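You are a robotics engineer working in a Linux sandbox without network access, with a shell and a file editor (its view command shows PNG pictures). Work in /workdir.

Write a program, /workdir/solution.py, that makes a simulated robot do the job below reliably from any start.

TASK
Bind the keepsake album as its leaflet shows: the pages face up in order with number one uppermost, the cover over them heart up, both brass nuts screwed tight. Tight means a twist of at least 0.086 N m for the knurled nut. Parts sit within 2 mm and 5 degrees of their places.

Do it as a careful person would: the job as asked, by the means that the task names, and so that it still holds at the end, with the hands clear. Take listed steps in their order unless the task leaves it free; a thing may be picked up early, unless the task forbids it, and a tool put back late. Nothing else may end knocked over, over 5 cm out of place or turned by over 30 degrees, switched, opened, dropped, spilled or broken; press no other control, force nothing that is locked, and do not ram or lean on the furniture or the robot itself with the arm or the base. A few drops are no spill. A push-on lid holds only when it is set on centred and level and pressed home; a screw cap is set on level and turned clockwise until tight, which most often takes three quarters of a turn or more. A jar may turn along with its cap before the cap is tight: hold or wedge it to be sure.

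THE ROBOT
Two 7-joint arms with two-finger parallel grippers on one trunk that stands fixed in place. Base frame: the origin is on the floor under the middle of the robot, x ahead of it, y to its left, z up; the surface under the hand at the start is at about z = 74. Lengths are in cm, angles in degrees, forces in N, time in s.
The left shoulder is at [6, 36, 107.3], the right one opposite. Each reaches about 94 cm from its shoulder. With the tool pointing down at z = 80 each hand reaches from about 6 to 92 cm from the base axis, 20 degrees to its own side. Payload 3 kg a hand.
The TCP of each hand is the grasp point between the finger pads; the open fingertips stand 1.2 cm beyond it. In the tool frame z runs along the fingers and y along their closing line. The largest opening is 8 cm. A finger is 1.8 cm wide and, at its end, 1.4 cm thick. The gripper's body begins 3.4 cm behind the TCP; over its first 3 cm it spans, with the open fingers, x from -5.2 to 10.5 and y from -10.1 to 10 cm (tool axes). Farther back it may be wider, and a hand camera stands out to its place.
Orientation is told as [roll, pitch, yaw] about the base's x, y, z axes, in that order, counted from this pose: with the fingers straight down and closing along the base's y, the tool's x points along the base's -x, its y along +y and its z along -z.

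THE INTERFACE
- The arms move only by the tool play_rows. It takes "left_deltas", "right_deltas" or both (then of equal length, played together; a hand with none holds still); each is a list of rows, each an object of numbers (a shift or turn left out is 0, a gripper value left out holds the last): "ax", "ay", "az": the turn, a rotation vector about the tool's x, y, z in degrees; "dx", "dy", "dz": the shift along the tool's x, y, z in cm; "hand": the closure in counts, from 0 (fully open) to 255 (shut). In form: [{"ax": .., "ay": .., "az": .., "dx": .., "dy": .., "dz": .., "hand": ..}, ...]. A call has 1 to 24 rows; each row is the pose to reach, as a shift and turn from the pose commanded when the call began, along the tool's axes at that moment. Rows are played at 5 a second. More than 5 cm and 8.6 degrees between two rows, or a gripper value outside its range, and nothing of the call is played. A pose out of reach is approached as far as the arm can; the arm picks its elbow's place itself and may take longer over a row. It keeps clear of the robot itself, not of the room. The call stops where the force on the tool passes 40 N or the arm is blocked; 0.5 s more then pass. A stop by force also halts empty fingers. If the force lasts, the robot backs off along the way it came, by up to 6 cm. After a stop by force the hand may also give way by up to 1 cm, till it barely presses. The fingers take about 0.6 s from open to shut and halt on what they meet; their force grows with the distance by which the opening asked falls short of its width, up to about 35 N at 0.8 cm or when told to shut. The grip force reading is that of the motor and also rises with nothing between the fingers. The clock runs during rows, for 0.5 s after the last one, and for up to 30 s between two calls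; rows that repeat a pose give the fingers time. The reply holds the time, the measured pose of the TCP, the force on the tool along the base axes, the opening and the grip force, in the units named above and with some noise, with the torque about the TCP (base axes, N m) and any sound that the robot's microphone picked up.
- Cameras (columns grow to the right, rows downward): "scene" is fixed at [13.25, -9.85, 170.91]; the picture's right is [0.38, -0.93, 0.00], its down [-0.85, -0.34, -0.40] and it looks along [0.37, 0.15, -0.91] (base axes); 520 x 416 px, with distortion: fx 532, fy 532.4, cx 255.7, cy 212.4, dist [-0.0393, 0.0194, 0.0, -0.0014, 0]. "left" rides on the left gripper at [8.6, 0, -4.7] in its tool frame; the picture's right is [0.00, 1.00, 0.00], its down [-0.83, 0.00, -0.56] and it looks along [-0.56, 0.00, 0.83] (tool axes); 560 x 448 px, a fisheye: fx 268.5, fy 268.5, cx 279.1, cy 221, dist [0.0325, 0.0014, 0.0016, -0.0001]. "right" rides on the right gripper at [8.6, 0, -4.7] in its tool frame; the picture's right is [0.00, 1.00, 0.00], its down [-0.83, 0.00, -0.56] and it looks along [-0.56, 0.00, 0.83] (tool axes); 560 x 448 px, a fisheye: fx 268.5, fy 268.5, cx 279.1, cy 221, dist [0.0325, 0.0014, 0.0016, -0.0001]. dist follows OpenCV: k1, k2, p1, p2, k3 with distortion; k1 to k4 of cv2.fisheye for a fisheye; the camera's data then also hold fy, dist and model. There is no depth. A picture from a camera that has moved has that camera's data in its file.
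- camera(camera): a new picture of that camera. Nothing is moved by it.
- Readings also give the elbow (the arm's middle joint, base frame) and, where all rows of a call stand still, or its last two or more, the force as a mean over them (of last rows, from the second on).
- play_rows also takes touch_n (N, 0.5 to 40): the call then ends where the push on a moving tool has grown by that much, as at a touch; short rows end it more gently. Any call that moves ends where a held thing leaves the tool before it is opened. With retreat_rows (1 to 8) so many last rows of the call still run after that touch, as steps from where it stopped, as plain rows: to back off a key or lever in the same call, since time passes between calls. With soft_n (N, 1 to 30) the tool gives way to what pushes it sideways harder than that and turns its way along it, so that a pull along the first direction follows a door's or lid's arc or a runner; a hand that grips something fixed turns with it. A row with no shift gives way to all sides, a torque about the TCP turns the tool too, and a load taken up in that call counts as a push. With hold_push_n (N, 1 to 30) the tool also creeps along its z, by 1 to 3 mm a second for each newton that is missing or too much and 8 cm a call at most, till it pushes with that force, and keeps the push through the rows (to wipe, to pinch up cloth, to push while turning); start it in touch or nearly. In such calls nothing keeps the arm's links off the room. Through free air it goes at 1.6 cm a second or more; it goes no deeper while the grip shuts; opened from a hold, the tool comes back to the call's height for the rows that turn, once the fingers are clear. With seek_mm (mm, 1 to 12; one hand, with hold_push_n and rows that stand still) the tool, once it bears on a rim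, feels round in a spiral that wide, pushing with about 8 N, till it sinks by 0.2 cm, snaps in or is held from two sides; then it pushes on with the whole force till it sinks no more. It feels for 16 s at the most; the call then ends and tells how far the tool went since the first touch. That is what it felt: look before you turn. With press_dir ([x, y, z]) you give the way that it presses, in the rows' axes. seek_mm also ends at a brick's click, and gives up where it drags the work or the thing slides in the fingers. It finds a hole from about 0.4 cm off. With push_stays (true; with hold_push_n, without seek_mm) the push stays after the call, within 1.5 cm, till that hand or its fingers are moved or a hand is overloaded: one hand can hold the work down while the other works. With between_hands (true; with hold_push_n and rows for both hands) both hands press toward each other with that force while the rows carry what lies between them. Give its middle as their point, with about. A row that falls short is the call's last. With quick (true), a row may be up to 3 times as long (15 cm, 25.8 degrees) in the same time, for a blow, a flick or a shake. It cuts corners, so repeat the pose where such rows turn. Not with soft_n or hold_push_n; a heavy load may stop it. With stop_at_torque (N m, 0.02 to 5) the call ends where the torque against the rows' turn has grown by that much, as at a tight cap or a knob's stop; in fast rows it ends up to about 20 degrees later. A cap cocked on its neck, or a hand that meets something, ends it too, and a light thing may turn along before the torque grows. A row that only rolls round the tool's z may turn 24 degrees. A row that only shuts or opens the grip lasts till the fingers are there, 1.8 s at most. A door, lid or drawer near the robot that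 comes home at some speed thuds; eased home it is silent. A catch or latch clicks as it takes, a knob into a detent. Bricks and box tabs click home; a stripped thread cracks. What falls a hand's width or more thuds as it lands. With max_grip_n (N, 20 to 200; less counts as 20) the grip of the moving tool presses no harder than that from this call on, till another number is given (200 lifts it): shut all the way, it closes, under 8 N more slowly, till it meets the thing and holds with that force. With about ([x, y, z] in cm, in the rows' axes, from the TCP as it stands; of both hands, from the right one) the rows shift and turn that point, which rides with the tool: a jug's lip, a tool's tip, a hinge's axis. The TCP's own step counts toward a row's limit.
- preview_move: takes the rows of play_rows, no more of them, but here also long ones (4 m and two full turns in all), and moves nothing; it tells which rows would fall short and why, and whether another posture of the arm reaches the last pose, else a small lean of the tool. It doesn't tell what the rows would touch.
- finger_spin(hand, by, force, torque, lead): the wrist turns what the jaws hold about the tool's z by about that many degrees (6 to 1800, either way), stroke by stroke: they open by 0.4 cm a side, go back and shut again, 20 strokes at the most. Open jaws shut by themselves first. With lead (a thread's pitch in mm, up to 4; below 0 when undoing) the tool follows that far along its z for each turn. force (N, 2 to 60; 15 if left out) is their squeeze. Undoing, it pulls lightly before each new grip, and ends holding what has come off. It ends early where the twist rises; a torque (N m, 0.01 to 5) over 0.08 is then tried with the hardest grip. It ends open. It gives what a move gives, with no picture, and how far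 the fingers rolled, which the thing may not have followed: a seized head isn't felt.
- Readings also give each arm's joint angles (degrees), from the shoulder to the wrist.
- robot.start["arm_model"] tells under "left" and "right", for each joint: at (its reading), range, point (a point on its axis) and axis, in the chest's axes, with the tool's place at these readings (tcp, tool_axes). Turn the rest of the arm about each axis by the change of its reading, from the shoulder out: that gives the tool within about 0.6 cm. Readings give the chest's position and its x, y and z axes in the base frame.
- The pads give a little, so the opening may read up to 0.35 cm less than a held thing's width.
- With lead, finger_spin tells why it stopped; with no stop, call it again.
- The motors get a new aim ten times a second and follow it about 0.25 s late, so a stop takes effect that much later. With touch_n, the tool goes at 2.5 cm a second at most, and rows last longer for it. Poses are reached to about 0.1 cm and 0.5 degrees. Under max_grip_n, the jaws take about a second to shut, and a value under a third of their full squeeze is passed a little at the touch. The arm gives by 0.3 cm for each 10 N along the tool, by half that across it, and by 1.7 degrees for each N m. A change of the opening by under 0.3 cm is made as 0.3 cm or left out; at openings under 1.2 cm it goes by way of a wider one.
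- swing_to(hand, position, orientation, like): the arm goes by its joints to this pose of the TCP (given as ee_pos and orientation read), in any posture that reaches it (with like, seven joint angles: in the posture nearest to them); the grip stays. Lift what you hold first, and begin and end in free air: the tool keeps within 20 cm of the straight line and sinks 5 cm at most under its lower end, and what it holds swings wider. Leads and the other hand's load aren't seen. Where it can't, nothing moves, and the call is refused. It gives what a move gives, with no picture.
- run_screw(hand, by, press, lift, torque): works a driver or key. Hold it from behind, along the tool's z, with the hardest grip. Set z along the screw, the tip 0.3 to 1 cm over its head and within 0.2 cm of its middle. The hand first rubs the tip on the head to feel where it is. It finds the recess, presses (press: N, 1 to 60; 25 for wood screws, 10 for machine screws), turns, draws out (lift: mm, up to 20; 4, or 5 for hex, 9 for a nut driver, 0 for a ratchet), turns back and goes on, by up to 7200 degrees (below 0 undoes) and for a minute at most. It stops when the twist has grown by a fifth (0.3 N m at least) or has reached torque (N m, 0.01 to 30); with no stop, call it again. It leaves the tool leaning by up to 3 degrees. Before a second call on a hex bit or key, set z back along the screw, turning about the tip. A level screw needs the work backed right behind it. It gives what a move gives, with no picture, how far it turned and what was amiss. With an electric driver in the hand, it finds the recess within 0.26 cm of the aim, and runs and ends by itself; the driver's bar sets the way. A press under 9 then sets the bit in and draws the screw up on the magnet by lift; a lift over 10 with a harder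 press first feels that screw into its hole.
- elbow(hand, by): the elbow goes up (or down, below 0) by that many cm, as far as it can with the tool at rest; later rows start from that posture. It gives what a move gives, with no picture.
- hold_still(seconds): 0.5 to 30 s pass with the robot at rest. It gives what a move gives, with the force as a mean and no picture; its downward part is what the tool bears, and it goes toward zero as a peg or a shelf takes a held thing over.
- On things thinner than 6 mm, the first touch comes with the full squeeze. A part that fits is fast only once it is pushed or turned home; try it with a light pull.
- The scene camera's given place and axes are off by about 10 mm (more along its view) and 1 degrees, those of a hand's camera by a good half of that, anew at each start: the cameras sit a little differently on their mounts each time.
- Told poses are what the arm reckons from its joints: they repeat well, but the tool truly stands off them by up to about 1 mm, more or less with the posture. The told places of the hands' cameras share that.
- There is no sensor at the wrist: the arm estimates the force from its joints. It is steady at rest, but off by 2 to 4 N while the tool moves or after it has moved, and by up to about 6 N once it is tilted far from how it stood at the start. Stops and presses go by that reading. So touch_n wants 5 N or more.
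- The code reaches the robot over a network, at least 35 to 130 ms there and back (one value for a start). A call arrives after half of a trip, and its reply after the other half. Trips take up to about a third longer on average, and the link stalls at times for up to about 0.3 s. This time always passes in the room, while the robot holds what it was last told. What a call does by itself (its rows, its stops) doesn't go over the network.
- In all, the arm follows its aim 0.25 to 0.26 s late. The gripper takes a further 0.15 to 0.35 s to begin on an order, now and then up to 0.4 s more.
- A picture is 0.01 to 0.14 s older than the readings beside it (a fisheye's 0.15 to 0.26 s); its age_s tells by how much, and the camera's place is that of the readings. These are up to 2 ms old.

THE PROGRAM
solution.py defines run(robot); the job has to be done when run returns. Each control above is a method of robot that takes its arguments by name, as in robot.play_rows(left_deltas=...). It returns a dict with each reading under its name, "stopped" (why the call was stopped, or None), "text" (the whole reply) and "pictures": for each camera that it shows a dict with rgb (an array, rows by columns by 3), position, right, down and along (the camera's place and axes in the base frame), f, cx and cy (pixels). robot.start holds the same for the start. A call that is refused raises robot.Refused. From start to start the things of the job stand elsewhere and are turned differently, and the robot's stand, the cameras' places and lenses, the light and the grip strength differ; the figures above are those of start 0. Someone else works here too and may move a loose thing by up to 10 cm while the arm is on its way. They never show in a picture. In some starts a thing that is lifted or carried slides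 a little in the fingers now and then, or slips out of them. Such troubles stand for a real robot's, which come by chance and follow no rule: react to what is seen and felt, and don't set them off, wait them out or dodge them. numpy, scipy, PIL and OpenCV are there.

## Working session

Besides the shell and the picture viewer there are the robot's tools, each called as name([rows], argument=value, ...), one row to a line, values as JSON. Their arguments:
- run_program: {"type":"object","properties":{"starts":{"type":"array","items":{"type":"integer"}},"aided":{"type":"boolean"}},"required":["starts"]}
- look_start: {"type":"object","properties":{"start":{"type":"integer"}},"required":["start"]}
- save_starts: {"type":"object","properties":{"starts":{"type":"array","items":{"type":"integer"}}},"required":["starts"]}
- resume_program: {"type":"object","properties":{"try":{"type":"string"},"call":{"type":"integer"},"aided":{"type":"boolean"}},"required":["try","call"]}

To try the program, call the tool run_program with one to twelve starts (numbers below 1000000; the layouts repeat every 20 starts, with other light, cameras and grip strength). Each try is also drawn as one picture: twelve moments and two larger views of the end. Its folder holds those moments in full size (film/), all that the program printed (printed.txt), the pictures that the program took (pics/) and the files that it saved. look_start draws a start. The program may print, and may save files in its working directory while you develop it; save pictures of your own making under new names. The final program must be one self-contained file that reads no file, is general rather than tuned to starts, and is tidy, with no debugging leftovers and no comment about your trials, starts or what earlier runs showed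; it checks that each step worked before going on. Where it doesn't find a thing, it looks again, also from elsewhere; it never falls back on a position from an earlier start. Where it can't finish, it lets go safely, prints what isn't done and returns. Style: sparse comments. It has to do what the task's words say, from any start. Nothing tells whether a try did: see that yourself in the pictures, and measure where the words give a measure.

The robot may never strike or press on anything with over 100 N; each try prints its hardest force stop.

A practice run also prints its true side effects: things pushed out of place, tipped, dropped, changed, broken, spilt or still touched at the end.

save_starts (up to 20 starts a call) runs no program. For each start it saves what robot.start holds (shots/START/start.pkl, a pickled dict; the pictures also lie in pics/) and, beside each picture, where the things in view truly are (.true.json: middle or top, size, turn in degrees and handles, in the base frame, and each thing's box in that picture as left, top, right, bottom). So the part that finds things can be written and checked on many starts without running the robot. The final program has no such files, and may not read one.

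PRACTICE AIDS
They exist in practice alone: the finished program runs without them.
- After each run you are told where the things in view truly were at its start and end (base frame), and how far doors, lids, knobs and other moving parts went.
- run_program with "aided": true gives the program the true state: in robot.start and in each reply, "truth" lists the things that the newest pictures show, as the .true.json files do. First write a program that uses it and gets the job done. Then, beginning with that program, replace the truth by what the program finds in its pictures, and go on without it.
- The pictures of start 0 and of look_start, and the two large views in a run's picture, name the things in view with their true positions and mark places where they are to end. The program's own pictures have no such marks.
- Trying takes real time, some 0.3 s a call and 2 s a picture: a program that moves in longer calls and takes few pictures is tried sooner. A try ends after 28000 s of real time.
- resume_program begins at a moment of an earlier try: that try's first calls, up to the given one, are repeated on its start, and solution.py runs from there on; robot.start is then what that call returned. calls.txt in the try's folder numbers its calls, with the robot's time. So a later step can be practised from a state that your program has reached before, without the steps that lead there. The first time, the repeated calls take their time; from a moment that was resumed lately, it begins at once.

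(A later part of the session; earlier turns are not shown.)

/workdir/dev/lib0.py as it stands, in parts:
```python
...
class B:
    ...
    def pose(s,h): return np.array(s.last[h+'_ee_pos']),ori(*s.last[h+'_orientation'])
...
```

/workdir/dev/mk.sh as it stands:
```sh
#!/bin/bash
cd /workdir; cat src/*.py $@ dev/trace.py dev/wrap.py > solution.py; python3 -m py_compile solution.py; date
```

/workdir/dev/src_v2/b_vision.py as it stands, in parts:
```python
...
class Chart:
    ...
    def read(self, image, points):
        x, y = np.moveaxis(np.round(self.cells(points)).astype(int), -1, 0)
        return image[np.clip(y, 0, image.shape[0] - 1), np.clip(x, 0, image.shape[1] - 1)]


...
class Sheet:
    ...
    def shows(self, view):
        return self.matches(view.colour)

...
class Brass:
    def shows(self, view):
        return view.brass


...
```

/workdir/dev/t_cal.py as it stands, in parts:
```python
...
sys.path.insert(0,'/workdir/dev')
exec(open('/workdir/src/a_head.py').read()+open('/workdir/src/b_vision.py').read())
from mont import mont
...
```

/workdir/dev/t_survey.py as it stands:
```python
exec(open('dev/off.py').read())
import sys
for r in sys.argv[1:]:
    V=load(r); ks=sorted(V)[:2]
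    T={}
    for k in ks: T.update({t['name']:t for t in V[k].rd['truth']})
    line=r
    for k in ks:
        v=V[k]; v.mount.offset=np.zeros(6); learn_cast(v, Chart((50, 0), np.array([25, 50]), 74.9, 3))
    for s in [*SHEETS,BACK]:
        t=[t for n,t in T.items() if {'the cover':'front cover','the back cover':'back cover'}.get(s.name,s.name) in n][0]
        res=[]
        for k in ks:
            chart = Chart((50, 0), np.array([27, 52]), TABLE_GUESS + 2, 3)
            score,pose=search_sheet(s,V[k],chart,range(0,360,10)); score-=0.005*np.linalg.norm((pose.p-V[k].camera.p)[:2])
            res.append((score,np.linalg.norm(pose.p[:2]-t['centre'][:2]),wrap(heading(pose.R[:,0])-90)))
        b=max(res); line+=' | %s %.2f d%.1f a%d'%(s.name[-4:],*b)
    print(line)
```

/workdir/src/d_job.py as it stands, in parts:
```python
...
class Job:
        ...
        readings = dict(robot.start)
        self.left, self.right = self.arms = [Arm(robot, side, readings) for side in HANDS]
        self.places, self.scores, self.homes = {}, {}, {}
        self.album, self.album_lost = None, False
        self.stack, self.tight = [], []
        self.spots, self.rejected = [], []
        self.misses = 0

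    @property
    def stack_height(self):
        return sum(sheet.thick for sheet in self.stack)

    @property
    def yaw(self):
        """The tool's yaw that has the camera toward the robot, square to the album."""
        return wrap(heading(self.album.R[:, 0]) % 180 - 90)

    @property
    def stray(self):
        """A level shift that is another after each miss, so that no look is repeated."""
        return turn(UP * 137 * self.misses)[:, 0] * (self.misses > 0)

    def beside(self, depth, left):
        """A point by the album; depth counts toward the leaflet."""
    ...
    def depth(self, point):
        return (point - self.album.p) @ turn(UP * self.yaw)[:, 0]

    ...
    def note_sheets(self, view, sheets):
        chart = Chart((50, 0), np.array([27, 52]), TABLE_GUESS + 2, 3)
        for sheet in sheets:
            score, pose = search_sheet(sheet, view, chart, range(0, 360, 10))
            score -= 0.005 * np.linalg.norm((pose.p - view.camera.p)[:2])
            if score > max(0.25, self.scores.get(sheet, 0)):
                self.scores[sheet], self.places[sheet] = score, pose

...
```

View /workdir/dev/o.png

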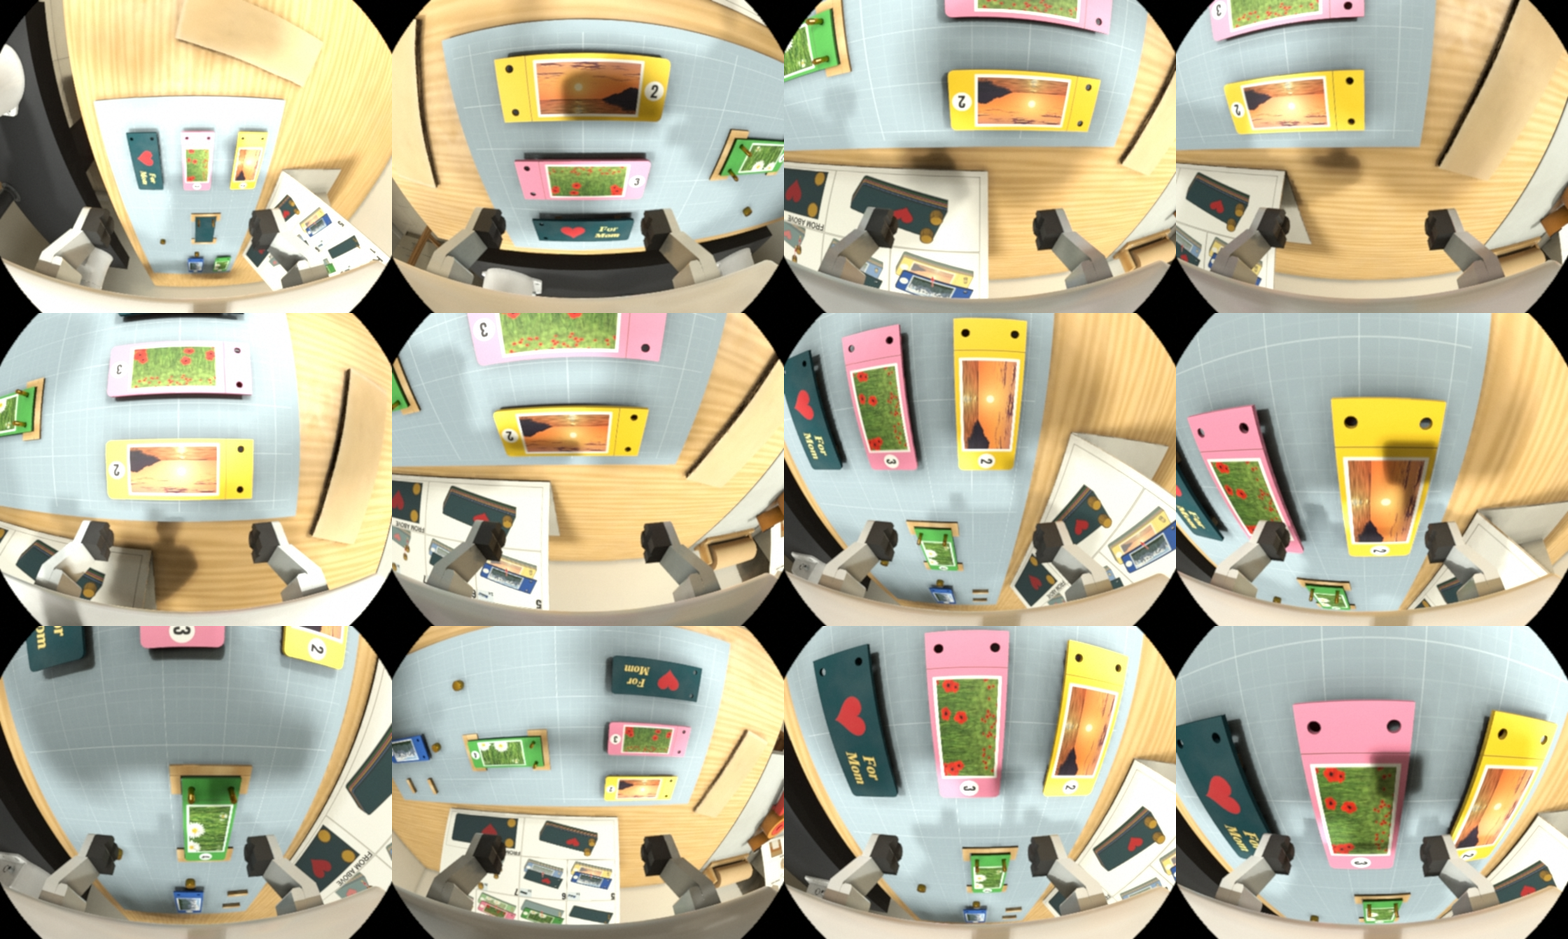

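```bash
cd /workdir && python3 - <<'E'
p='src/b_vision.py'; s=open(p).read()
a='''    @property
    def colour(self):
        return self.tint - self.mount.cast
'''
b='''    @property
    def colour(self):
        """Where only red is blown out, the true colour is redder than it shows."""
        colour = self.tint - self.mount.cast
        blown = (self.rgb[..., 0] > 247) & (self.rgb[..., 1] < 247)
        colour[blown, 0] = np.maximum(colour[blown, 0], np.minimum(2.5 * colour[blown, 0], 0.32))
        return colour
'''
assert a in s
open(p,'w').write(s.replace(a,b))
p='src/d_job.py'; s=open(p).read()
a='''            if score > max(0.25, self.scores.get(sheet, 0)):
'''
b='''            on_leaflet = self.album and self.depth(pose.p) > 15
            if score > max(0.35, self.scores.get(sheet, 0)) and not on_leaflet:
'''
assert a in s
open(p,'w').write(s.replace(a,b))
E
python3 dev/t_gain.py; python3 dev/t_survey.py $(cd runs; ls -d 009*)
```

```text
14 [1 1 1]  | four 0.75  0.94 e0.10 | hree 0.34X 0.83 e0.08 |  two 0.44  0.86 e0.10 |  one 0.86  0.94 e0.05 | over 0.59  0.90 e0.12 | over 0.74 
14 [1.15 1.15 1.15]  | four 0.76  0.93 e0.10 | hree 0.21X 0.85 e0.08 |  two 0.24  0.86 e0.10 |  one 0.86  0.91 e0.05 | over 0.40  0.92 e0.12 | over 0.74 
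14 [1.25 1.1  1.  ]  | four 0.75  0.95 e0.10 | hree 0.20X 0.77 e0.07 |  two 0.23X 0.88 e0.09 |  one 0.86  0.93 e0.05 | over 0.25X 0.03 e0.42 | over 0.75 
14 [1.  1.1 1.2]  | four 0.76  0.93 e0.10 | hree 0.32X 0.82 e0.08 |  two 0.21  0.87 e0.10 |  one 0.86  0.91 e0.05 | over 0.59  0.93 e0.12 | over 0.74 
6 [1 1 1]  | four 0.86  0.57 e0.07 | hree 0.77  0.93 e0.04 |  two 0.61  0.88 e0.05 |  one 0.92  0.96 e0.10 | over 0.70  0.86 e0.04 | over 0.75 
6 [1.15 1.15 1.15]  | four 0.86  0.57 e0.07 | hree 0.23X 0.98 e0.05 |  two 0.24  0.88 e0.05 |  one 0.92  0.96 e0.10 | over 0.69  0.86 e0.04 | over 0.75 
6 [1.3 1.3 1.3]  | four 0.86  0.58 e0.08 | hree 0.09X 0.92 e0.06 |  two 0.25  0.88 e0.06 |  one 0.92  0.93 e0.10 | over 0.53  0.86 e0.04 | over 0.75 
2 [1 1 1]  | four 0.75  0.89 e0.07 | hree 0.73  0.89 e0.08 |  two 0.85  0.88 e0.12 |  one 0.73  0.93 e0.02 | over 0.78  0.90 e0.11 | over 0.73 
2 [1.2 1.2 1.2]  | four 0.75  0.91 e0.07 | hree 0.58X 0.90 e0.10 |  two 0.76  0.87 e0.12 |  one 0.72  0.93 e0.02 | over 0.78  0.90 e0.11 | over 0.73 
2 [1.35 1.15 1.  ]  | four 0.75  0.92 e0.07 | hree 0.58  0.75 e0.10 |  two 0.55  0.87 e0.13 |  one 0.73  0.94 e0.02 | over 0.78  0.90 e0.12 | over 0.73 
2 [0.55 0.55 0.55]  | four 0.75  0.93 e0.07 | hree 0.67  0.88 e0.08 |  two 0.83  0.86 e0.12 |  one 0.73  0.93 e0.02 | over 0.76  0.91 e0.12 | over 0.71 
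11 [1 1 1]  | four 0.88  0.92 e0.17 | hree 0.74  0.87 e0.11 |  two 0.73  0.87 e0.13 |  one 0.86  0.96 e0.14 | over 0.68  0.88 e0.06 | over 0.75 
11 [0.7 0.7 0.7]  | four 0.88  0.90 e0.18 | hree 0.74  0.88 e0.11 |  two 0.73  0.86 e0.13 |  one 0.87  0.95 e0.14 | over 0.67  0.88 e0.06 | over 0.74 
009_start1 | four 0.78 d0.6 a0 | hree 0.71 d0.7 a0 |  two 0.85 d0.9 a0 |  one 0.80 d0.3 a0 | over 0.77 d0.7 a0 | over 0.69 d0.9 a-180
009_start11 | four 0.88 d0.7 a0 | hree 0.74 d1.3 a0 |  two 0.73 d1.7 a0 |  one 0.86 d0.4 a0 | over 0.68 d1.1 a0 | over 0.75 d1.9 a0
009_start12 | four 0.78 d1.0 a0 | hree 0.62 d0.7 a0 |  two 0.72 d0.7 a0 |  one 0.79 d0.9 a0 | over 0.74 d0.4 a0 | over 0.75 d0.3 a0
009_start14 | four 0.75 d0.3 a0 | hree 0.34 d13.1 a0 |  two 0.44 d1.8 a0 |  one 0.86 d0.3 a0 | over 0.59 d1.4 a0 | over 0.74 d1.7 a0
009_start16 | four 0.83 d0.3 a0 | hree 0.66 d1.3 a0 |  two 0.77 d1.6 a0 |  one 0.81 d0.6 a0 | over 0.75 d0.8 a0 | over 0.70 d0.8 a0
009_start17 | four 0.84 d0.4 a0 | hree 0.69 d0.8 a0 |  two 0.83 d1.1 a0 |  one 0.89 d0.4 a0 | over 0.75 d0.5 a0 | over 0.68 d1.8 a0
009_start18 | four 0.70 d1.3 a0 | hree 0.68 d0.7 a0 |  two 0.74 d0.5 a0 |  one 0.83 d1.0 a0 | over 0.76 d0.7 a0 | over 0.71 d1.1 a0
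009_start2 | four 0.75 d0.7 a0 | hree 0.73 d0.4 a0 |  two 0.85 d0.5 a0 |  one 0.73 d0.6 a0 | over 0.78 d0.5 a0 | over 0.73 d0.3 a0
009_start3 | four 0.69 d0.8 a0 | hree 0.67 d0.7 a0 |  two 0.70 d1.5 a0 |  one 0.78 d0.7 a0 | over 0.65 d0.5 a0 | over 0.70 d2.9 a0
009_start4 | four 0.73 d1.0 a0 | hree 0.86 d0.8 a0 |  two 0.78 d1.0 a0 |  one 0.77 d0.6 a0 | over 0.74 d0.7 a0 | over 0.78 d0.8 a-180
009_start6 | four 0.86 d0.9 a0 | hree 0.77 d0.1 a0 |  two 0.61 d0.1 a0 |  one 0.92 d0.9 a0 | over 0.70 d0.3 a0 | over 0.75 d0.6 a0
009_start7 | four 0.84 d0.8 a0 | hree 0.72 d0.5 a0 |  two 0.80 d0.5 a0 |  one 0.85 d1.0 a0 | over 0.70 d0.5 a0 | over 0.74 d1.8 a0
```

```bash
cd /workdir && cp dev/src_v2/b_vision.py src/b_vision.py && dev/mk.sh
```

```text
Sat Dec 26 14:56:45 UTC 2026
```

run_program(starts=[4,3,0,5,8,9,10,13,15,19,17,6], aided=true)

```text
start 4: the program ran to its end; ended at 613 s after 294 calls; force stops 0; side effects: none; picture: runs/012_start4/film.png
truly, at the start (base frame, cm): page four middle [57.7, -25.6, 76.1], turned -90.0 degrees; page three middle [47.7, 24.4, 76.1], turned -90.0 degrees; page two middle [57.7, 24.4, 76.1], turned -90.0 degrees; page one middle [47.7, -25.6, 76.1], turned -90.0 degrees; front cover middle [37.7, 24.4, 76.1], turned -90.0 degrees; knurled nut middle [35.0, -26.1, 75.5], turned 33.0 degrees; knurled nut middle [60.4, -15.3, 75.5], turned -40.0 degrees; keepsake album leaflet middle [78.7, 3.7, 87.3], turned -92.0 degrees; cardboard base middle [69.3, 50.0, 74.5], turned 94.0 degrees; back cover with posts middle [50.2, -0.6, 76.3], turned -90.0 degrees; keepsake album project board middle [46.2, -0.6, 74.9], turned -90.0 degrees
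truly, at the end (base frame, cm): page four middle [50.3, -0.6, 75.6], turned -90.0 degrees; page three middle [50.3, -0.6, 75.9], turned -90.0 degrees; page two middle [50.3, -0.5, 76.2], turned -90.0 degrees; page one middle [50.3, -0.6, 76.6], turned -90.0 degrees; front cover middle [50.3, -0.6, 76.9], turned -90.0 degrees; knurled nut middle [52.2, 5.2, 77.8], turned 129.0 degrees; knurled nut middle [48.4, 5.2, 77.8], turned 58.0 degrees
 [239] measure_nut -> None 
 [239] pick_nut -> None d nut[32.6, -16.4, 75.5] y35.0 t0 d nut[

start 3: the program ran to its end; ended at 640 s after 285 calls; force stops 0; side effects: none; picture: runs/012_start3/film.png
truly, at the start (base frame, cm): page four middle [62.7, -30.6, 76.1], turned -90.0 degrees; page three middle [52.7, 19.4, 76.1], turned -90.0 degrees; page two middle [62.7, 19.4, 76.1], turned -90.0 degrees; page one middle [52.7, -30.6, 76.1], turned -90.0 degrees; front cover middle [42.7, 19.4, 76.1], turned -90.0 degrees; knurled nut middle [41.3, -7.2, 75.5], turned -17.0 degrees; knurled nut middle [36.1, -36.0, 75.5], turned 135.0 degrees; back cover with posts middle [55.2, -5.6, 76.3], turned -90.0 degrees; keepsake album project board middle [51.2, -5.6, 74.9], turned -90.0 degrees; cardboard base middle [73.6, 45.0, 74.5], turned 80.0 degrees; keepsake album leaflet middle [82.2, -10.3, 87.3], turned -87.0 degrees
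truly, at the end (base frame, cm): page four middle [55.2, -5.6, 75.6], turned -90.0 degrees; page three middle [55.2, -5.6, 75.9], turned -90.0 degrees; page two middle [55.1, -5.6, 76.2], turned -90.0 degrees; page one middle [55.2, -5.6, 76.6], turned -90.0 degrees; front cover middle [55.1, -5.6, 76.9], turned -90.0 degrees; knurled nut middle [53.2, 0.2, 77.8], turned 83.0 degrees; knurled nut middle [57.0, 0.2, 77.8], turned -126.0 degrees

start 0: the program ran to its end; ended at 669 s after 310 calls; force stops 0; side effects: none; picture: runs/012_start0/film.png
truly, at the start (base frame, cm): page four middle [62.7, -30.6, 76.1], turned -90.0 degrees; page three middle [52.7, 19.4, 76.1], turned -90.0 degrees; page two middle [62.7, 19.4, 76.1], turned -90.0 degrees; page one middle [52.7, -30.6, 76.1], turned -90.0 degrees; front cover middle [42.7, 19.4, 76.1], turned -90.0 degrees; knurled nut middle [35.0, -0.5, 75.5], turned -69.0 degrees; knurled nut middle [44.8, -3.4, 75.5], turned -28.0 degrees; back cover with posts middle [55.2, -5.6, 76.3], turned -90.0 degrees; keepsake album project board middle [51.2, -5.6, 74.9], turned -90.0 degrees; cardboard base middle [71.0, 42.4, 74.5], turned 90.0 degrees; keepsake album leaflet middle [82.7, -8.1, 87.3], turned -94.0 degrees
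truly, at the end (base frame, cm): page four middle [55.2, -5.6, 75.6], turned -89.0 degrees; page three middle [55.2, -5.5, 75.9], turned -89.0 degrees; page two middle [55.2, -5.5, 76.2], turned -89.0 degrees; page one middle [55.2, -5.6, 76.6], turned -90.0 degrees; front cover middle [55.2, -5.5, 76.9], turned -90.0 degrees; knurled nut middle [57.1, 0.3, 77.8], turned 26.0 degrees; knurled nut middle [53.3, 0.2, 77.8], turned 72.0 degrees
 [253] start_nut -> False d nut[59.9, 0.2, 78.6] y-70.0 t4 d nut
 [253 t468] > stage_nut [left <[-0.03 0. 0.77] rf[ 0.1 -0. -180.

start 5: the program ran to its end; ended at 608 s after 292 calls; force stops 0; side effects: none; picture: runs/012_start5/film.png
truly, at the start (base frame, cm): page four middle [57.7, -30.6, 76.1], turned -90.0 degrees; page three middle [47.7, 19.4, 76.1], turned -90.0 degrees; page two middle [57.7, 19.4, 76.1], turned -90.0 degrees; page one middle [47.7, -30.6, 76.1], turned -90.0 degrees; front cover middle [37.7, 19.4, 76.1], turned -90.0 degrees; knurled nut middle [38.7, -12.6, 75.5], turned -30.0 degrees; knurled nut middle [30.8, -11.7, 75.5], turned -74.0 degrees; keepsake album leaflet middle [75.7, 0.3, 87.3], turned -90.0 degrees; back cover with posts middle [50.2, -5.6, 76.3], turned -90.0 degrees; keepsake album project board middle [46.2, -5.6, 74.9], turned -90.0 degrees; cardboard base middle [52.4, 42.8, 74.5], turned 103.0 degrees
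truly, at the end (base frame, cm): page four middle [50.2, -5.6, 75.6], turned -90.0 degrees; page three middle [50.2, -5.6, 75.9], turned -90.0 degrees; page two middle [50.2, -5.5, 76.2], turned -89.0 degrees; page one middle [50.2, -5.5, 76.6], turned -90.0 degrees; front cover middle [50.2, -5.6, 76.9], turned -89.0 degrees; knurled nut middle [48.3, 0.2, 77.8], turned 72.0 degrees; knurled nut middle [52.1, 0.3, 77.8], turned 22.0 degrees

start 8: the program ran to its end; ended at 654 s after 310 calls; force stops 0; side effects: none; picture: runs/012_start8/film.png
truly, at the start (base frame, cm): page four middle [57.7, -20.6, 76.1], turned -90.0 degrees; page three middle [47.7, 29.4, 76.1], turned -90.0 degrees; page two middle [57.7, 29.4, 76.1], turned -90.0 degrees; page one middle [47.7, -20.6, 76.1], turned -90.0 degrees; front cover middle [37.7, 29.4, 76.1], turned -90.0 degrees; knurled nut middle [42.5, -5.8, 75.5], turned 26.0 degrees; knurled nut middle [33.5, -1.8, 75.5], turned -172.0 degrees; back cover with posts middle [50.2, 4.4, 76.3], turned -90.0 degrees; keepsake album project board middle [46.2, 4.4, 74.9], turned -90.0 degrees; keepsake album leaflet middle [76.5, 1.8, 87.3], turned -86.0 degrees; cardboard base middle [66.0, 53.6, 74.5], turned 82.0 degrees
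truly, at the end (base frame, cm): page four middle [50.2, 4.5, 75.6], turned -90.0 degrees; page three middle [50.2, 4.4, 75.9], turned -90.0 degrees; page two middle [50.2, 4.4, 76.2], turned -90.0 degrees; page one middle [50.2, 4.4, 76.6], turned -90.0 degrees; front cover middle [50.2, 4.5, 76.9], turned -90.0 degrees; knurled nut middle [48.3, 10.3, 77.8], turned 123.0 degrees; knurled nut middle [52.1, 10.2, 77.8], turned -76.0 degrees
 [180] STOP  5 (left hand): the held thing left the tool; the co
 [181] thread_sheet -> False cover[49.9, 4.4, 76.9] y-92.0 t0 po
 [215] start_nut -> False d nut[51.2, 10.1, 78.9] y27.0 t0 d nut
 [215 t279] > stage_nut [left <[-0. -0. 0.74] rf[ 0.2 -0. -180.

start 9: the program ran to its end; ended at 638 s after 294 calls; force stops 0; side effects: none; picture: runs/012_start9/film.png
truly, at the start (base frame, cm): page four middle [57.7, -20.6, 76.1], turned -90.0 degrees; page three middle [47.7, 29.4, 76.1], turned -90.0 degrees; page two middle [57.7, 29.4, 76.1], turned -90.0 degrees; page one middle [47.7, -20.6, 76.1], turned -90.0 degrees; front cover middle [37.7, 29.4, 76.1], turned -90.0 degrees; knurled nut middle [41.4, -26.7, 75.5], turned -171.0 degrees; knurled nut middle [50.8, -10.4, 75.5], turned -85.0 degrees; cardboard base middle [65.5, 51.4, 74.5], turned 82.0 degrees; back cover with posts middle [50.2, 4.4, 76.3], turned -90.0 degrees; keepsake album leaflet middle [79.6, 2.1, 87.3], turned -102.0 degrees; keepsake album project board middle [46.2, 4.4, 74.9], turned -90.0 degrees
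truly, at the end (base frame, cm): page four middle [50.2, 4.5, 75.6], turned -90.0 degrees; page three middle [50.1, 4.4, 75.9], turned -90.0 degrees; page two middle [50.2, 4.4, 76.2], turned -90.0 degrees; page one middle [50.1, 4.4, 76.6], turned -90.0 degrees; front cover middle [50.2, 4.4, 76.9], turned -90.0 degrees; knurled nut middle [52.0, 10.2, 77.8], turned -75.0 degrees; knurled nut middle [48.2, 10.2, 77.8], turned 13.0 degrees
 REFUSED swing_to it found no way there; nothing moved
 [146] locate_sheet -> None e one[47.7, -20.6, 76.1] y-90.0 t0
 [146 t189] > look_for [page one]

start 10: the program ran to its end; ended at 696 s after 350 calls; force stops 0; side effects: none; picture: runs/012_start10/film.png
truly, at the start (base frame, cm): page four middle [62.7, -25.6, 76.1], turned -90.0 degrees; page three middle [52.7, 24.4, 76.1], turned -90.0 degrees; page two middle [62.7, 24.4, 76.1], turned -90.0 degrees; page one middle [52.7, -25.6, 76.1], turned -90.0 degrees; front cover middle [42.7, 24.4, 76.1], turned -90.0 degrees; knurled nut middle [40.5, 3.2, 75.5], turned -115.0 degrees; knurled nut middle [38.5, -27.1, 75.5], turned -23.0 degrees; back cover with posts middle [55.2, -0.6, 76.3], turned -90.0 degrees; keepsake album project board middle [51.2, -0.6, 74.9], turned -90.0 degrees; keepsake album leaflet middle [82.8, -9.6, 87.3], turned -87.0 degrees; cardboard base middle [72.4, 47.9, 74.5], turned 72.0 degrees
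truly, at the end (base frame, cm): page four middle [55.2, -0.6, 75.6], turned -90.0 degrees; page three middle [55.2, -0.7, 75.9], turned -89.0 degrees; page two middle [55.2, -0.7, 76.2], turned -89.0 degrees; page one middle [55.2, -0.6, 76.6], turned -90.0 degrees; front cover middle [55.2, -0.6, 76.9], turned -89.0 degrees; knurled nut middle [53.3, 5.2, 77.8], turned -17.0 degrees; knurled nut middle [57.1, 5.2, 77.8], turned 70.0 degrees
 [168 t215] > feel_face [right <[55.23 -0.66 76.74] r[ 0. 0. 90.
 [206 t260] > feel_face [right <[55.32 -0.62 76.73] r[ 0. 0. 91.

start 13: the program ran to its end; ended at 681 s after 317 calls; force stops 0; side effects: none; picture: runs/012_start13/film.png
truly, at the start (base frame, cm): page four middle [57.7, -25.6, 76.1], turned -90.0 degrees; page three middle [47.7, 24.4, 76.1], turned -90.0 degrees; page two middle [57.7, 24.4, 76.1], turned -90.0 degrees; page one middle [47.7, -25.6, 76.1], turned -90.0 degrees; front cover middle [37.7, 24.4, 76.1], turned -90.0 degrees; knurled nut middle [41.1, -17.5, 75.5], turned 84.0 degrees; knurled nut middle [61.7, -10.6, 75.5], turned 18.0 degrees; keepsake album leaflet middle [77.8, -5.1, 87.3], turned -90.0 degrees; back cover with posts middle [50.2, -0.6, 76.3], turned -90.0 degrees; keepsake album project board middle [46.2, -0.6, 74.9], turned -90.0 degrees; cardboard base middle [74.1, 47.3, 74.5], turned 74.0 degrees
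truly, at the end (base frame, cm): page four middle [50.2, -0.6, 75.6], turned -90.0 degrees; page three middle [50.2, -0.6, 75.9], turned -90.0 degrees; page two middle [50.2, -0.6, 76.2], turned -90.0 degrees; page one middle [50.2, -0.6, 76.6], turned -90.0 degrees; front cover middle [50.2, -0.6, 76.9], turned -90.0 degrees; knurled nut middle [52.1, 5.2, 77.8], turned 178.0 degrees; knurled nut middle [48.3, 5.2, 77.8], turned 114.0 degrees
 [98] STOP  13 (left hand): the held thing left the tool; the co
 [98] thread_sheet -> False three[50.1, -3.3, 75.9] y-90.0 t0
 [105 t138] > feel_face [left <[50.13 -3.23 76.18] r[ 0. 0. 90.3
 [167] STOP  11 (right hand): the held thing left the tool; the 
 [167] thread_sheet -> False e one[50.0, -5.5, 76.6] y-90.0 t0
 [174 t233] > feel_face [right <[50.03 -5.47 76.76] r[ 0. 0. 89.

start 15: the program ran to its end; ended at 605 s after 279 calls; force stops 0; side effects: none; picture: runs/012_start15/film.png
truly, at the start (base frame, cm): page four middle [57.7, -20.6, 76.1], turned -90.0 degrees; page three middle [47.7, 29.4, 76.1], turned -90.0 degrees; page two middle [57.7, 29.4, 76.1], turned -90.0 degrees; page one middle [47.7, -20.6, 76.1], turned -90.0 degrees; front cover middle [37.7, 29.4, 76.1], turned -90.0 degrees; knurled nut middle [56.5, -5.0, 75.5], turned 73.0 degrees; knurled nut middle [33.5, 2.8, 75.5], turned -105.0 degrees; back cover with posts middle [50.2, 4.4, 76.3], turned -90.0 degrees; keepsake album project board middle [46.2, 4.4, 74.9], turned -90.0 degrees; keepsake album leaflet middle [77.0, -1.2, 87.3], turned -91.0 degrees; cardboard base middle [55.7, 53.6, 74.5], turned 82.0 degrees
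truly, at the end (base frame, cm): page four middle [50.2, 4.4, 75.6], turned -90.0 degrees; page three middle [50.2, 4.4, 75.9], turned -90.0 degrees; page two middle [50.2, 4.5, 76.2], turned -90.0 degrees; page one middle [50.2, 4.4, 76.6], turned -90.0 degrees; front cover middle [50.2, 4.4, 76.9], turned -90.0 degrees; knurled nut middle [48.3, 10.2, 77.8], turned 172.0 degrees; knurled nut middle [52.1, 10.2, 77.8], turned -9.0 degrees

start 19: the program ran to its end; ended at 643 s after 285 calls; force stops 0; side effects: none; picture: runs/012_start19/film.png
truly, at the start (base frame, cm): page four middle [57.7, -20.6, 76.1], turned -90.0 degrees; page three middle [47.7, 29.4, 76.1], turned -90.0 degrees; page two middle [57.7, 29.4, 76.1], turned -90.0 degrees; page one middle [47.7, -20.6, 76.1], turned -90.0 degrees; front cover middle [37.7, 29.4, 76.1], turned -90.0 degrees; knurled nut middle [33.6, -22.5, 75.5], turned -170.0 degrees; knurled nut middle [48.8, -6.4, 75.5], turned 174.0 degrees; keepsake album leaflet middle [78.2, 2.3, 87.3], turned -92.0 degrees; cardboard base middle [70.5, 53.7, 74.5], turned 96.0 degrees; back cover with posts middle [50.2, 4.4, 76.3], turned -90.0 degrees; keepsake album project board middle [46.2, 4.4, 74.9], turned -90.0 degrees
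truly, at the end (base frame, cm): page four middle [50.2, 4.5, 75.6], turned -90.0 degrees; page three middle [50.2, 4.5, 75.9], turned -90.0 degrees; page two middle [50.2, 4.4, 76.2], turned -90.0 degrees; page one middle [50.2, 4.4, 76.6], turned -90.0 degrees; front cover middle [50.2, 4.4, 76.9], turned -90.0 degrees; knurled nut middle [52.1, 10.2, 77.8], turned -74.0 degrees; knurled nut middle [48.3, 10.2, 77.8], turned -32.0 degrees

start 17: the program ran to its end; ended at 670 s after 325 calls; force stops 0; side effects: none; picture: runs/012_start17/film.png
truly, at the start (base frame, cm): page four middle [57.7, -20.6, 76.1], turned -90.0 degrees; page three middle [47.7, 29.4, 76.1], turned -90.0 degrees; page two middle [57.7, 29.4, 76.1], turned -90.0 degrees; page one middle [47.7, -20.6, 76.1], turned -90.0 degrees; front cover middle [37.7, 29.4, 76.1], turned -90.0 degrees; knurled nut middle [28.3, -23.9, 74.9], turned 93.0 degrees; knurled nut middle [28.3, -13.7, 74.6], turned 105.0 degrees; keepsake album leaflet middle [76.8, -3.3, 87.3], turned -96.0 degrees; back cover with posts middle [50.2, 4.4, 76.3], turned -90.0 degrees; keepsake album project board middle [46.2, 4.4, 74.9], turned -90.0 degrees; cardboard base middle [54.2, 54.3, 74.5], turned 101.0 degrees
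truly, at the end (base frame, cm): page four middle [50.3, 4.4, 75.6], turned -90.0 degrees; page three middle [50.3, 4.4, 75.9], turned -90.0 degrees; page two middle [50.2, 4.4, 76.2], turned -90.0 degrees; page one middle [50.2, 4.4, 76.6], turned -90.0 degrees; front cover middle [50.3, 4.4, 76.9], turned -91.0 degrees; knurled nut middle [48.3, 10.2, 77.8], turned 67.0 degrees; knurled nut middle [52.1, 10.2, 77.8], turned -158.0 degrees
 [209 t275] > stage_nut [left <[-0.46 0. 0.56] r[ 0. 88.2 0. ]>]
 [269 t470] > stage_nut [left <[-0.46 -0. 0.8 ] rf[ 0. 0. 180.]>

start 6: the program ran to its end; ended at 682 s after 333 calls; force stops 0; side effects: none; picture: runs/012_start6/film.png
truly, at the start (base frame, cm): page four middle [57.7, -30.6, 76.1], turned -90.0 degrees; page three middle [47.7, 19.4, 76.1], turned -90.0 degrees; page two middle [57.7, 19.4, 76.1], turned -90.0 degrees; page one middle [47.7, -30.6, 76.1], turned -90.0 degrees; front cover middle [37.7, 19.4, 76.1], turned -90.0 degrees; knurled nut middle [37.8, -17.5, 75.5], turned 127.0 degrees; knurled nut middle [28.1, -25.0, 74.9], turned 89.0 degrees; back cover with posts middle [50.2, -5.6, 76.3], turned -90.0 degrees; keepsake album project board middle [46.2, -5.6, 74.9], turned -90.0 degrees; keepsake album leaflet middle [75.8, -8.6, 87.3], turned -91.0 degrees; cardboard base middle [63.6, 43.9, 74.5], turned 102.0 degrees
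truly, at the end (base frame, cm): page four middle [50.2, -5.5, 75.6], turned -90.0 degrees; page three middle [50.2, -5.5, 75.9], turned -90.0 degrees; page two middle [50.2, -5.5, 76.2], turned -90.0 degrees; page one middle [50.2, -5.5, 76.6], turned -90.0 degrees; front cover middle [50.2, -5.5, 76.9], turned -90.0 degrees; knurled nut middle [48.3, 0.3, 77.8], turned -144.0 degrees; knurled nut middle [52.1, 0.2, 77.8], turned 71.0 degrees
 [63 t82] > look_for [page three]
 [164] STOP  6 (right hand): the held thing left the tool; the c
 [164] thread_sheet -> False e one[48.6, -22.5, 75.7] y-90.0 t5
 [276 t477] > stage_nut [left <[-0.22 -0. 0.47] r[ 0. 95.9 0. ]>
```

```bash
cd /workdir && echo ---10; awk '/> bind \[page one/,/> fasten/' runs/012_start10/trace.txt | cut -c1-210 | head -70; echo ---9; grep -n -B8 -A12 REFUSED runs/012_start9/trace.txt | cut -c1-200; sed -n 138,150p runs/012_start9/calls.txt | cut -c1-250
```

```text
---10
[135 t174] > bind [page one]
 [144] locate_sheet -> V e one[52.7, -25.6, 76.1] y-90.0 t0
 [144] is_seated -> False e one[52.7, -25.6, 76.1] y-90.0 t0
  [146] lower -> 0.00 
 [147] pick_sheet -> <[-0.03 -0.    0.63] rf[0. 0. 0.]> e one[52.7, -25.6, 76.1] y-90.0 t0
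     fit held_sheet Fit(<[55.27 -3.21 78.86] r[ 0.   0.1 89.9]> 0.95)
  [152] held_sheet -> <[0.02 0.01 0.63] rf[ 0.   0.  -0.1]> e one[55.3, -3.2, 78.7] y-90.0 t0
     fit measure_posts Fit(<[55.27 -0.63 75.53] r[ 0.  -0.  89.2]> 0.53)
     fit measure_posts Fit(<[55.16 -0.02 75.99] r[ 0.  -0.  89.9]> 0.47)
     fit measure_posts Fit(<[54.99 -1.11 76.  ] r[ 0.  -0.  88.1]> 0.31)
     fit measure_posts Fit(<[55.22 -0.65 75.79] r[ 0.  -0.  91.2]> 0.58)
     fit measure_posts Fit(<[55.48 -0.63 75.03] r[-0.   0.  89.2]> 0.41)
  [152] measure_posts -> True 
  [154] lower -> 0.00 
     fit held_sheet Fit(<[55.27 -0.65 77.95] r[ 0.2  0.1 91. ]> 0.96)
  [156] held_sheet -> <[0.02 0.02 0.63] rf[ 0.   0.  -0.1]> e one[55.2, -0.7, 77.8] y-89.0 t0
  [157] lower -> 0.00 
 [158] thread_sheet -> True e one[55.2, -0.7, 76.6] y-89.0 t0
   fit bind Fit(<[55.24 -0.65 76.75] r[ 0.1 -0.1 90.9]> 0.96)
 [161] is_seated -> False e one[55.2, -0.7, 76.6] y-89.0 t0
 [168] locate_sheet -> V e one[55.2, -0.7, 76.6] y-89.0 t0
 [168] is_seated -> False e one[55.2, -0.7, 76.6] y-89.0 t0
  [168 t215] > feel_face [right <[55.23 -0.66 76.74] r[ 0.   0.  90.9]>]
  [171] STOP play_rows stopped in row 9 (right hand): the force on the tool changed by as much as was asked; the commanded pose now lies on the row's line, as far along as t
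  [172] STOP play_rows stopped in row 4 (right hand): the force on the tool changed by as much as was asked; the commanded pose now lies on the row's line, as far along as t
   [172] lower -> 0.71 
  [174] feel_face -> <[55.23 -0.66 76.75] r[ 0.   0.  90.9]> d nut[40.5, 3.2, 75.5] y-115.0 t0 d nut[38.5, -27.1, 75.5] y-23.0 t0
  [176] lower -> 0.00 
 [177] pick_sheet -> <[ 0.03 -0.    0.95] rf[0. 0. 0.]> e one[55.3, -0.7, 76.6] y-89.0 t0
     fit held_sheet Fit(<[55.37 -3.23 79.17] r[-0.   0.  90.9]> 0.95)
  [182] held_sheet -> <[0.04 0.01 0.97] rf[-0.1 -0.3  0.2]> e one[55.3, -3.3, 79.0] y-89.0 t0
     fit measure_posts Fit(<[55.42 -0.64 75.58] r[ 0.  -0.  90.8]> 0.58)
     fit measure_posts Fit(<[55.18 -0.07 76.13] r[ 0.  -0.  90.5]> 0.47)
     fit measure_posts Fit(<[54.98 -1.14 76.14] r[ 0.  -0.  88.4]> 0.31)
     fit measure_posts Fit(<[54.63 -0.74 75.78] r[ 0.  -0.  91.1]> 0.28)
     fit measure_posts Fit(<[55.43 -0.64 75.58] r[ 0.  -0.  90.9]> 0.56)
  [182] measure_posts -> True 
  [184] lower -> 0.00 
     fit held_sheet Fit(<[55.52 -0.61 77.8 ] r[ 2.  -1.9 90.9]> 0.96)
  [186] held_sheet -> <[0.03 0.01 0.94] rf[0.1 1.9 0.1]> e one[55.5, -0.6, 77.6] y-89.0 t3
     fit held_sheet Fit(<[55.54 -3.26 78.97] r[-0.  -0.3 90.9]> 0.96)
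  [190] held_sheet -> <[0.03 0.01 0.95] rf[0.  1.9 0.1]> e one[55.5, -3.3, 78.8] y-89.0 t0
     fit measure_posts Fit(<[55.39 -0.64 75.56] r[ 0.  -0.  90.5]> 0.59)
     fit measure_posts Fit(<[55.19 -0.03 76.03] r[ 0.  -0.  90.3]> 0.47)
     fit measure_posts Fit(<[55.18 -1.15 76.03] r[ 0.  -0.  90.2]> 0.23)
     fit measure_posts Fit(<[55.3  -0.7  75.79] r[ 0.  -0.  92.2]> 0.61)
     fit measure_posts Fit(<[55.79 -0.66 75.74] r[ 0.  -0.  90.5]> 0.27)
  [190] measure_posts -> True 
  [192] lower -> 0.00 
     fit held_sheet Fit(<[55.34 -0.66 77.91] r[ 0.1 -0.2 92. ]> 0.96)
  [194] held_sheet -> <[0.03 0.01 0.94] rf[0.1 1.9 0.1]> e one[55.3, -0.7, 77.8] y-88.0 t0
  [195] lower -> 0.00 
 [196] thread_sheet -> True e one[55.3, -0.6, 76.6] y-88.0 t0
   fit bind Fit(<[55.31 -0.63 76.74] r[ 0.3  0.2 91.6]> 0.98)
 [199] is_seated -> False e one[55.3, -0.6, 76.6] y-88.0 t0
 [206] locate_sheet -> V e one[55.3, -0.6, 76.6] y-88.0 t0
 [206] is_seated -> False e one[55.3, -0.6, 76.6] y-88.0 t0
  [206 t260] > feel_face [right <[55.32 -0.62 76.73] r[ 0.   0.  91.6]>]
  [209] STOP play_rows stopped in row 10 (right hand): the force on the tool changed by as much as was asked; the commanded pose now lies on the row's line, as far along as 
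  [210] STOP play_rows stopped in row 5 (right hand): the force on the tool changed by as much as was asked; the commanded pose now lies on the row's line, as far along as t
   [210] lower -> 0.71 
  [212] feel_face -> <[55.32 -0.62 76.74] r[ 0.   0.  91.6]> d nut[40.5, 3.2, 75.5] y-115.0 t0 d nut[38.5, -27.1, 75.5] y-23.0 t0
  [214] lower -> 0.00 
 [215] pick_sheet -> <[-0.02 -0.    0.94] rf[0. 0. 0.]> e one[55.4, -0.6, 76.6] y-89.0 t0
     fit held_sheet Fit(<[55.41 -3.27 79.15] r[-0.  0. 92.]> 0.96)
  [220] held_sheet -> <[-0.02  0.01  0.97] rf[ 0.1 -0.2  0.3]> e one[55.4, -3.3, 79.0] y-88.0 t0
     fit measure_posts Fit(<[55.28 -0.72 76.1 ] r[ 0. -0. 92.]> 0.33)
     fit measure_posts Fit(<[55.54 -0.22 76.13] r[ 0.  -0.  94.6]> 0.38)
     fit measure_posts Fit(<[55.03 -1.19 76.11] r[ 0.  -0.  89.5]> 0.28)
     fit measure_posts Fit(<[55.07 -0.88 76.08] r[ 0.  -0.  94.8]> 0.43)
---9
60-     fit held_sheet Fit(<[50.23  4.36 77.58] r[ 0.   0.1 90. ]> 0.87)
61-  [137] held_sheet -> <[0.07 0.03 0.55] rf[ 1.8 -0.   0.1]> e two[50.2, 4.4, 77.3] y-90.0 t0
62-  [138] lower -> 0.00 
63- [139] thread_sheet -> True e two[50.2, 4.5, 76.2] y-91.0 t0
64-   fit bind Fit(<[50.24  4.39 76.5 ] r[ 0.1 -0.1 89.4]> 1.00)
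65- [142] is_seated -> True e two[50.2, 4.5, 76.2] y-91.0 t0
66-[142] bind -> None e two[50.2, 4.5, 76.2] y-91.0 t0
67-[142 t184] > bind [page one]
68:  REFUSED swing_to it found no way there; nothing moved
69- [146] locate_sheet -> None e one[47.7, -20.6, 76.1] y-90.0 t0
70- [146 t189] > look_for [page one]
71- [150] look_for -> None e one[47.7, -20.6, 76.1] y-90.0 t0
72- [158] locate_sheet -> V e one[47.7, -20.6, 76.1] y-90.0 t0
73- [158] is_seated -> False e one[47.7, -20.6, 76.1] y-90.0 t0
74-  [160] lower -> 0.00 
75- [161] pick_sheet -> <[-0.   -0.    0.62] rf[0. 0. 0.]> e one[47.7, -20.6, 76.1] y-90.0 t2
76-     fit held_sheet Fit(<[50.26  1.74 78.92] r[-0.9 -1.3 89.9]> 0.93)
77-  [166] held_sheet -> <[-0.03  0.02  0.59] rf[-1.3  0.2 -0.1]> e one[50.2, 1.8, 78.7] y-90.0 t2
78-     fit measure_posts Fit(<[50.25  4.39 75.31] r[ 0.   0.  89.7]> 0.88)
79-  [166] measure_posts -> True 
80-  [168] lower -> 0.00 
138 179.3 s play_rows
139 180.8 s play_rows
140 182.4 s play_rows
141 183.6 s hold_still
142 183.7 s camera
143 184.9 s play_rows
144 187.5 s swing_to
145 188.7 s play_rows
146 190.1 s play_rows
147 192.1 s swing_to
148 193.2 s hold_still
149 193.3 s camera
150 195.5 s swing_to
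```

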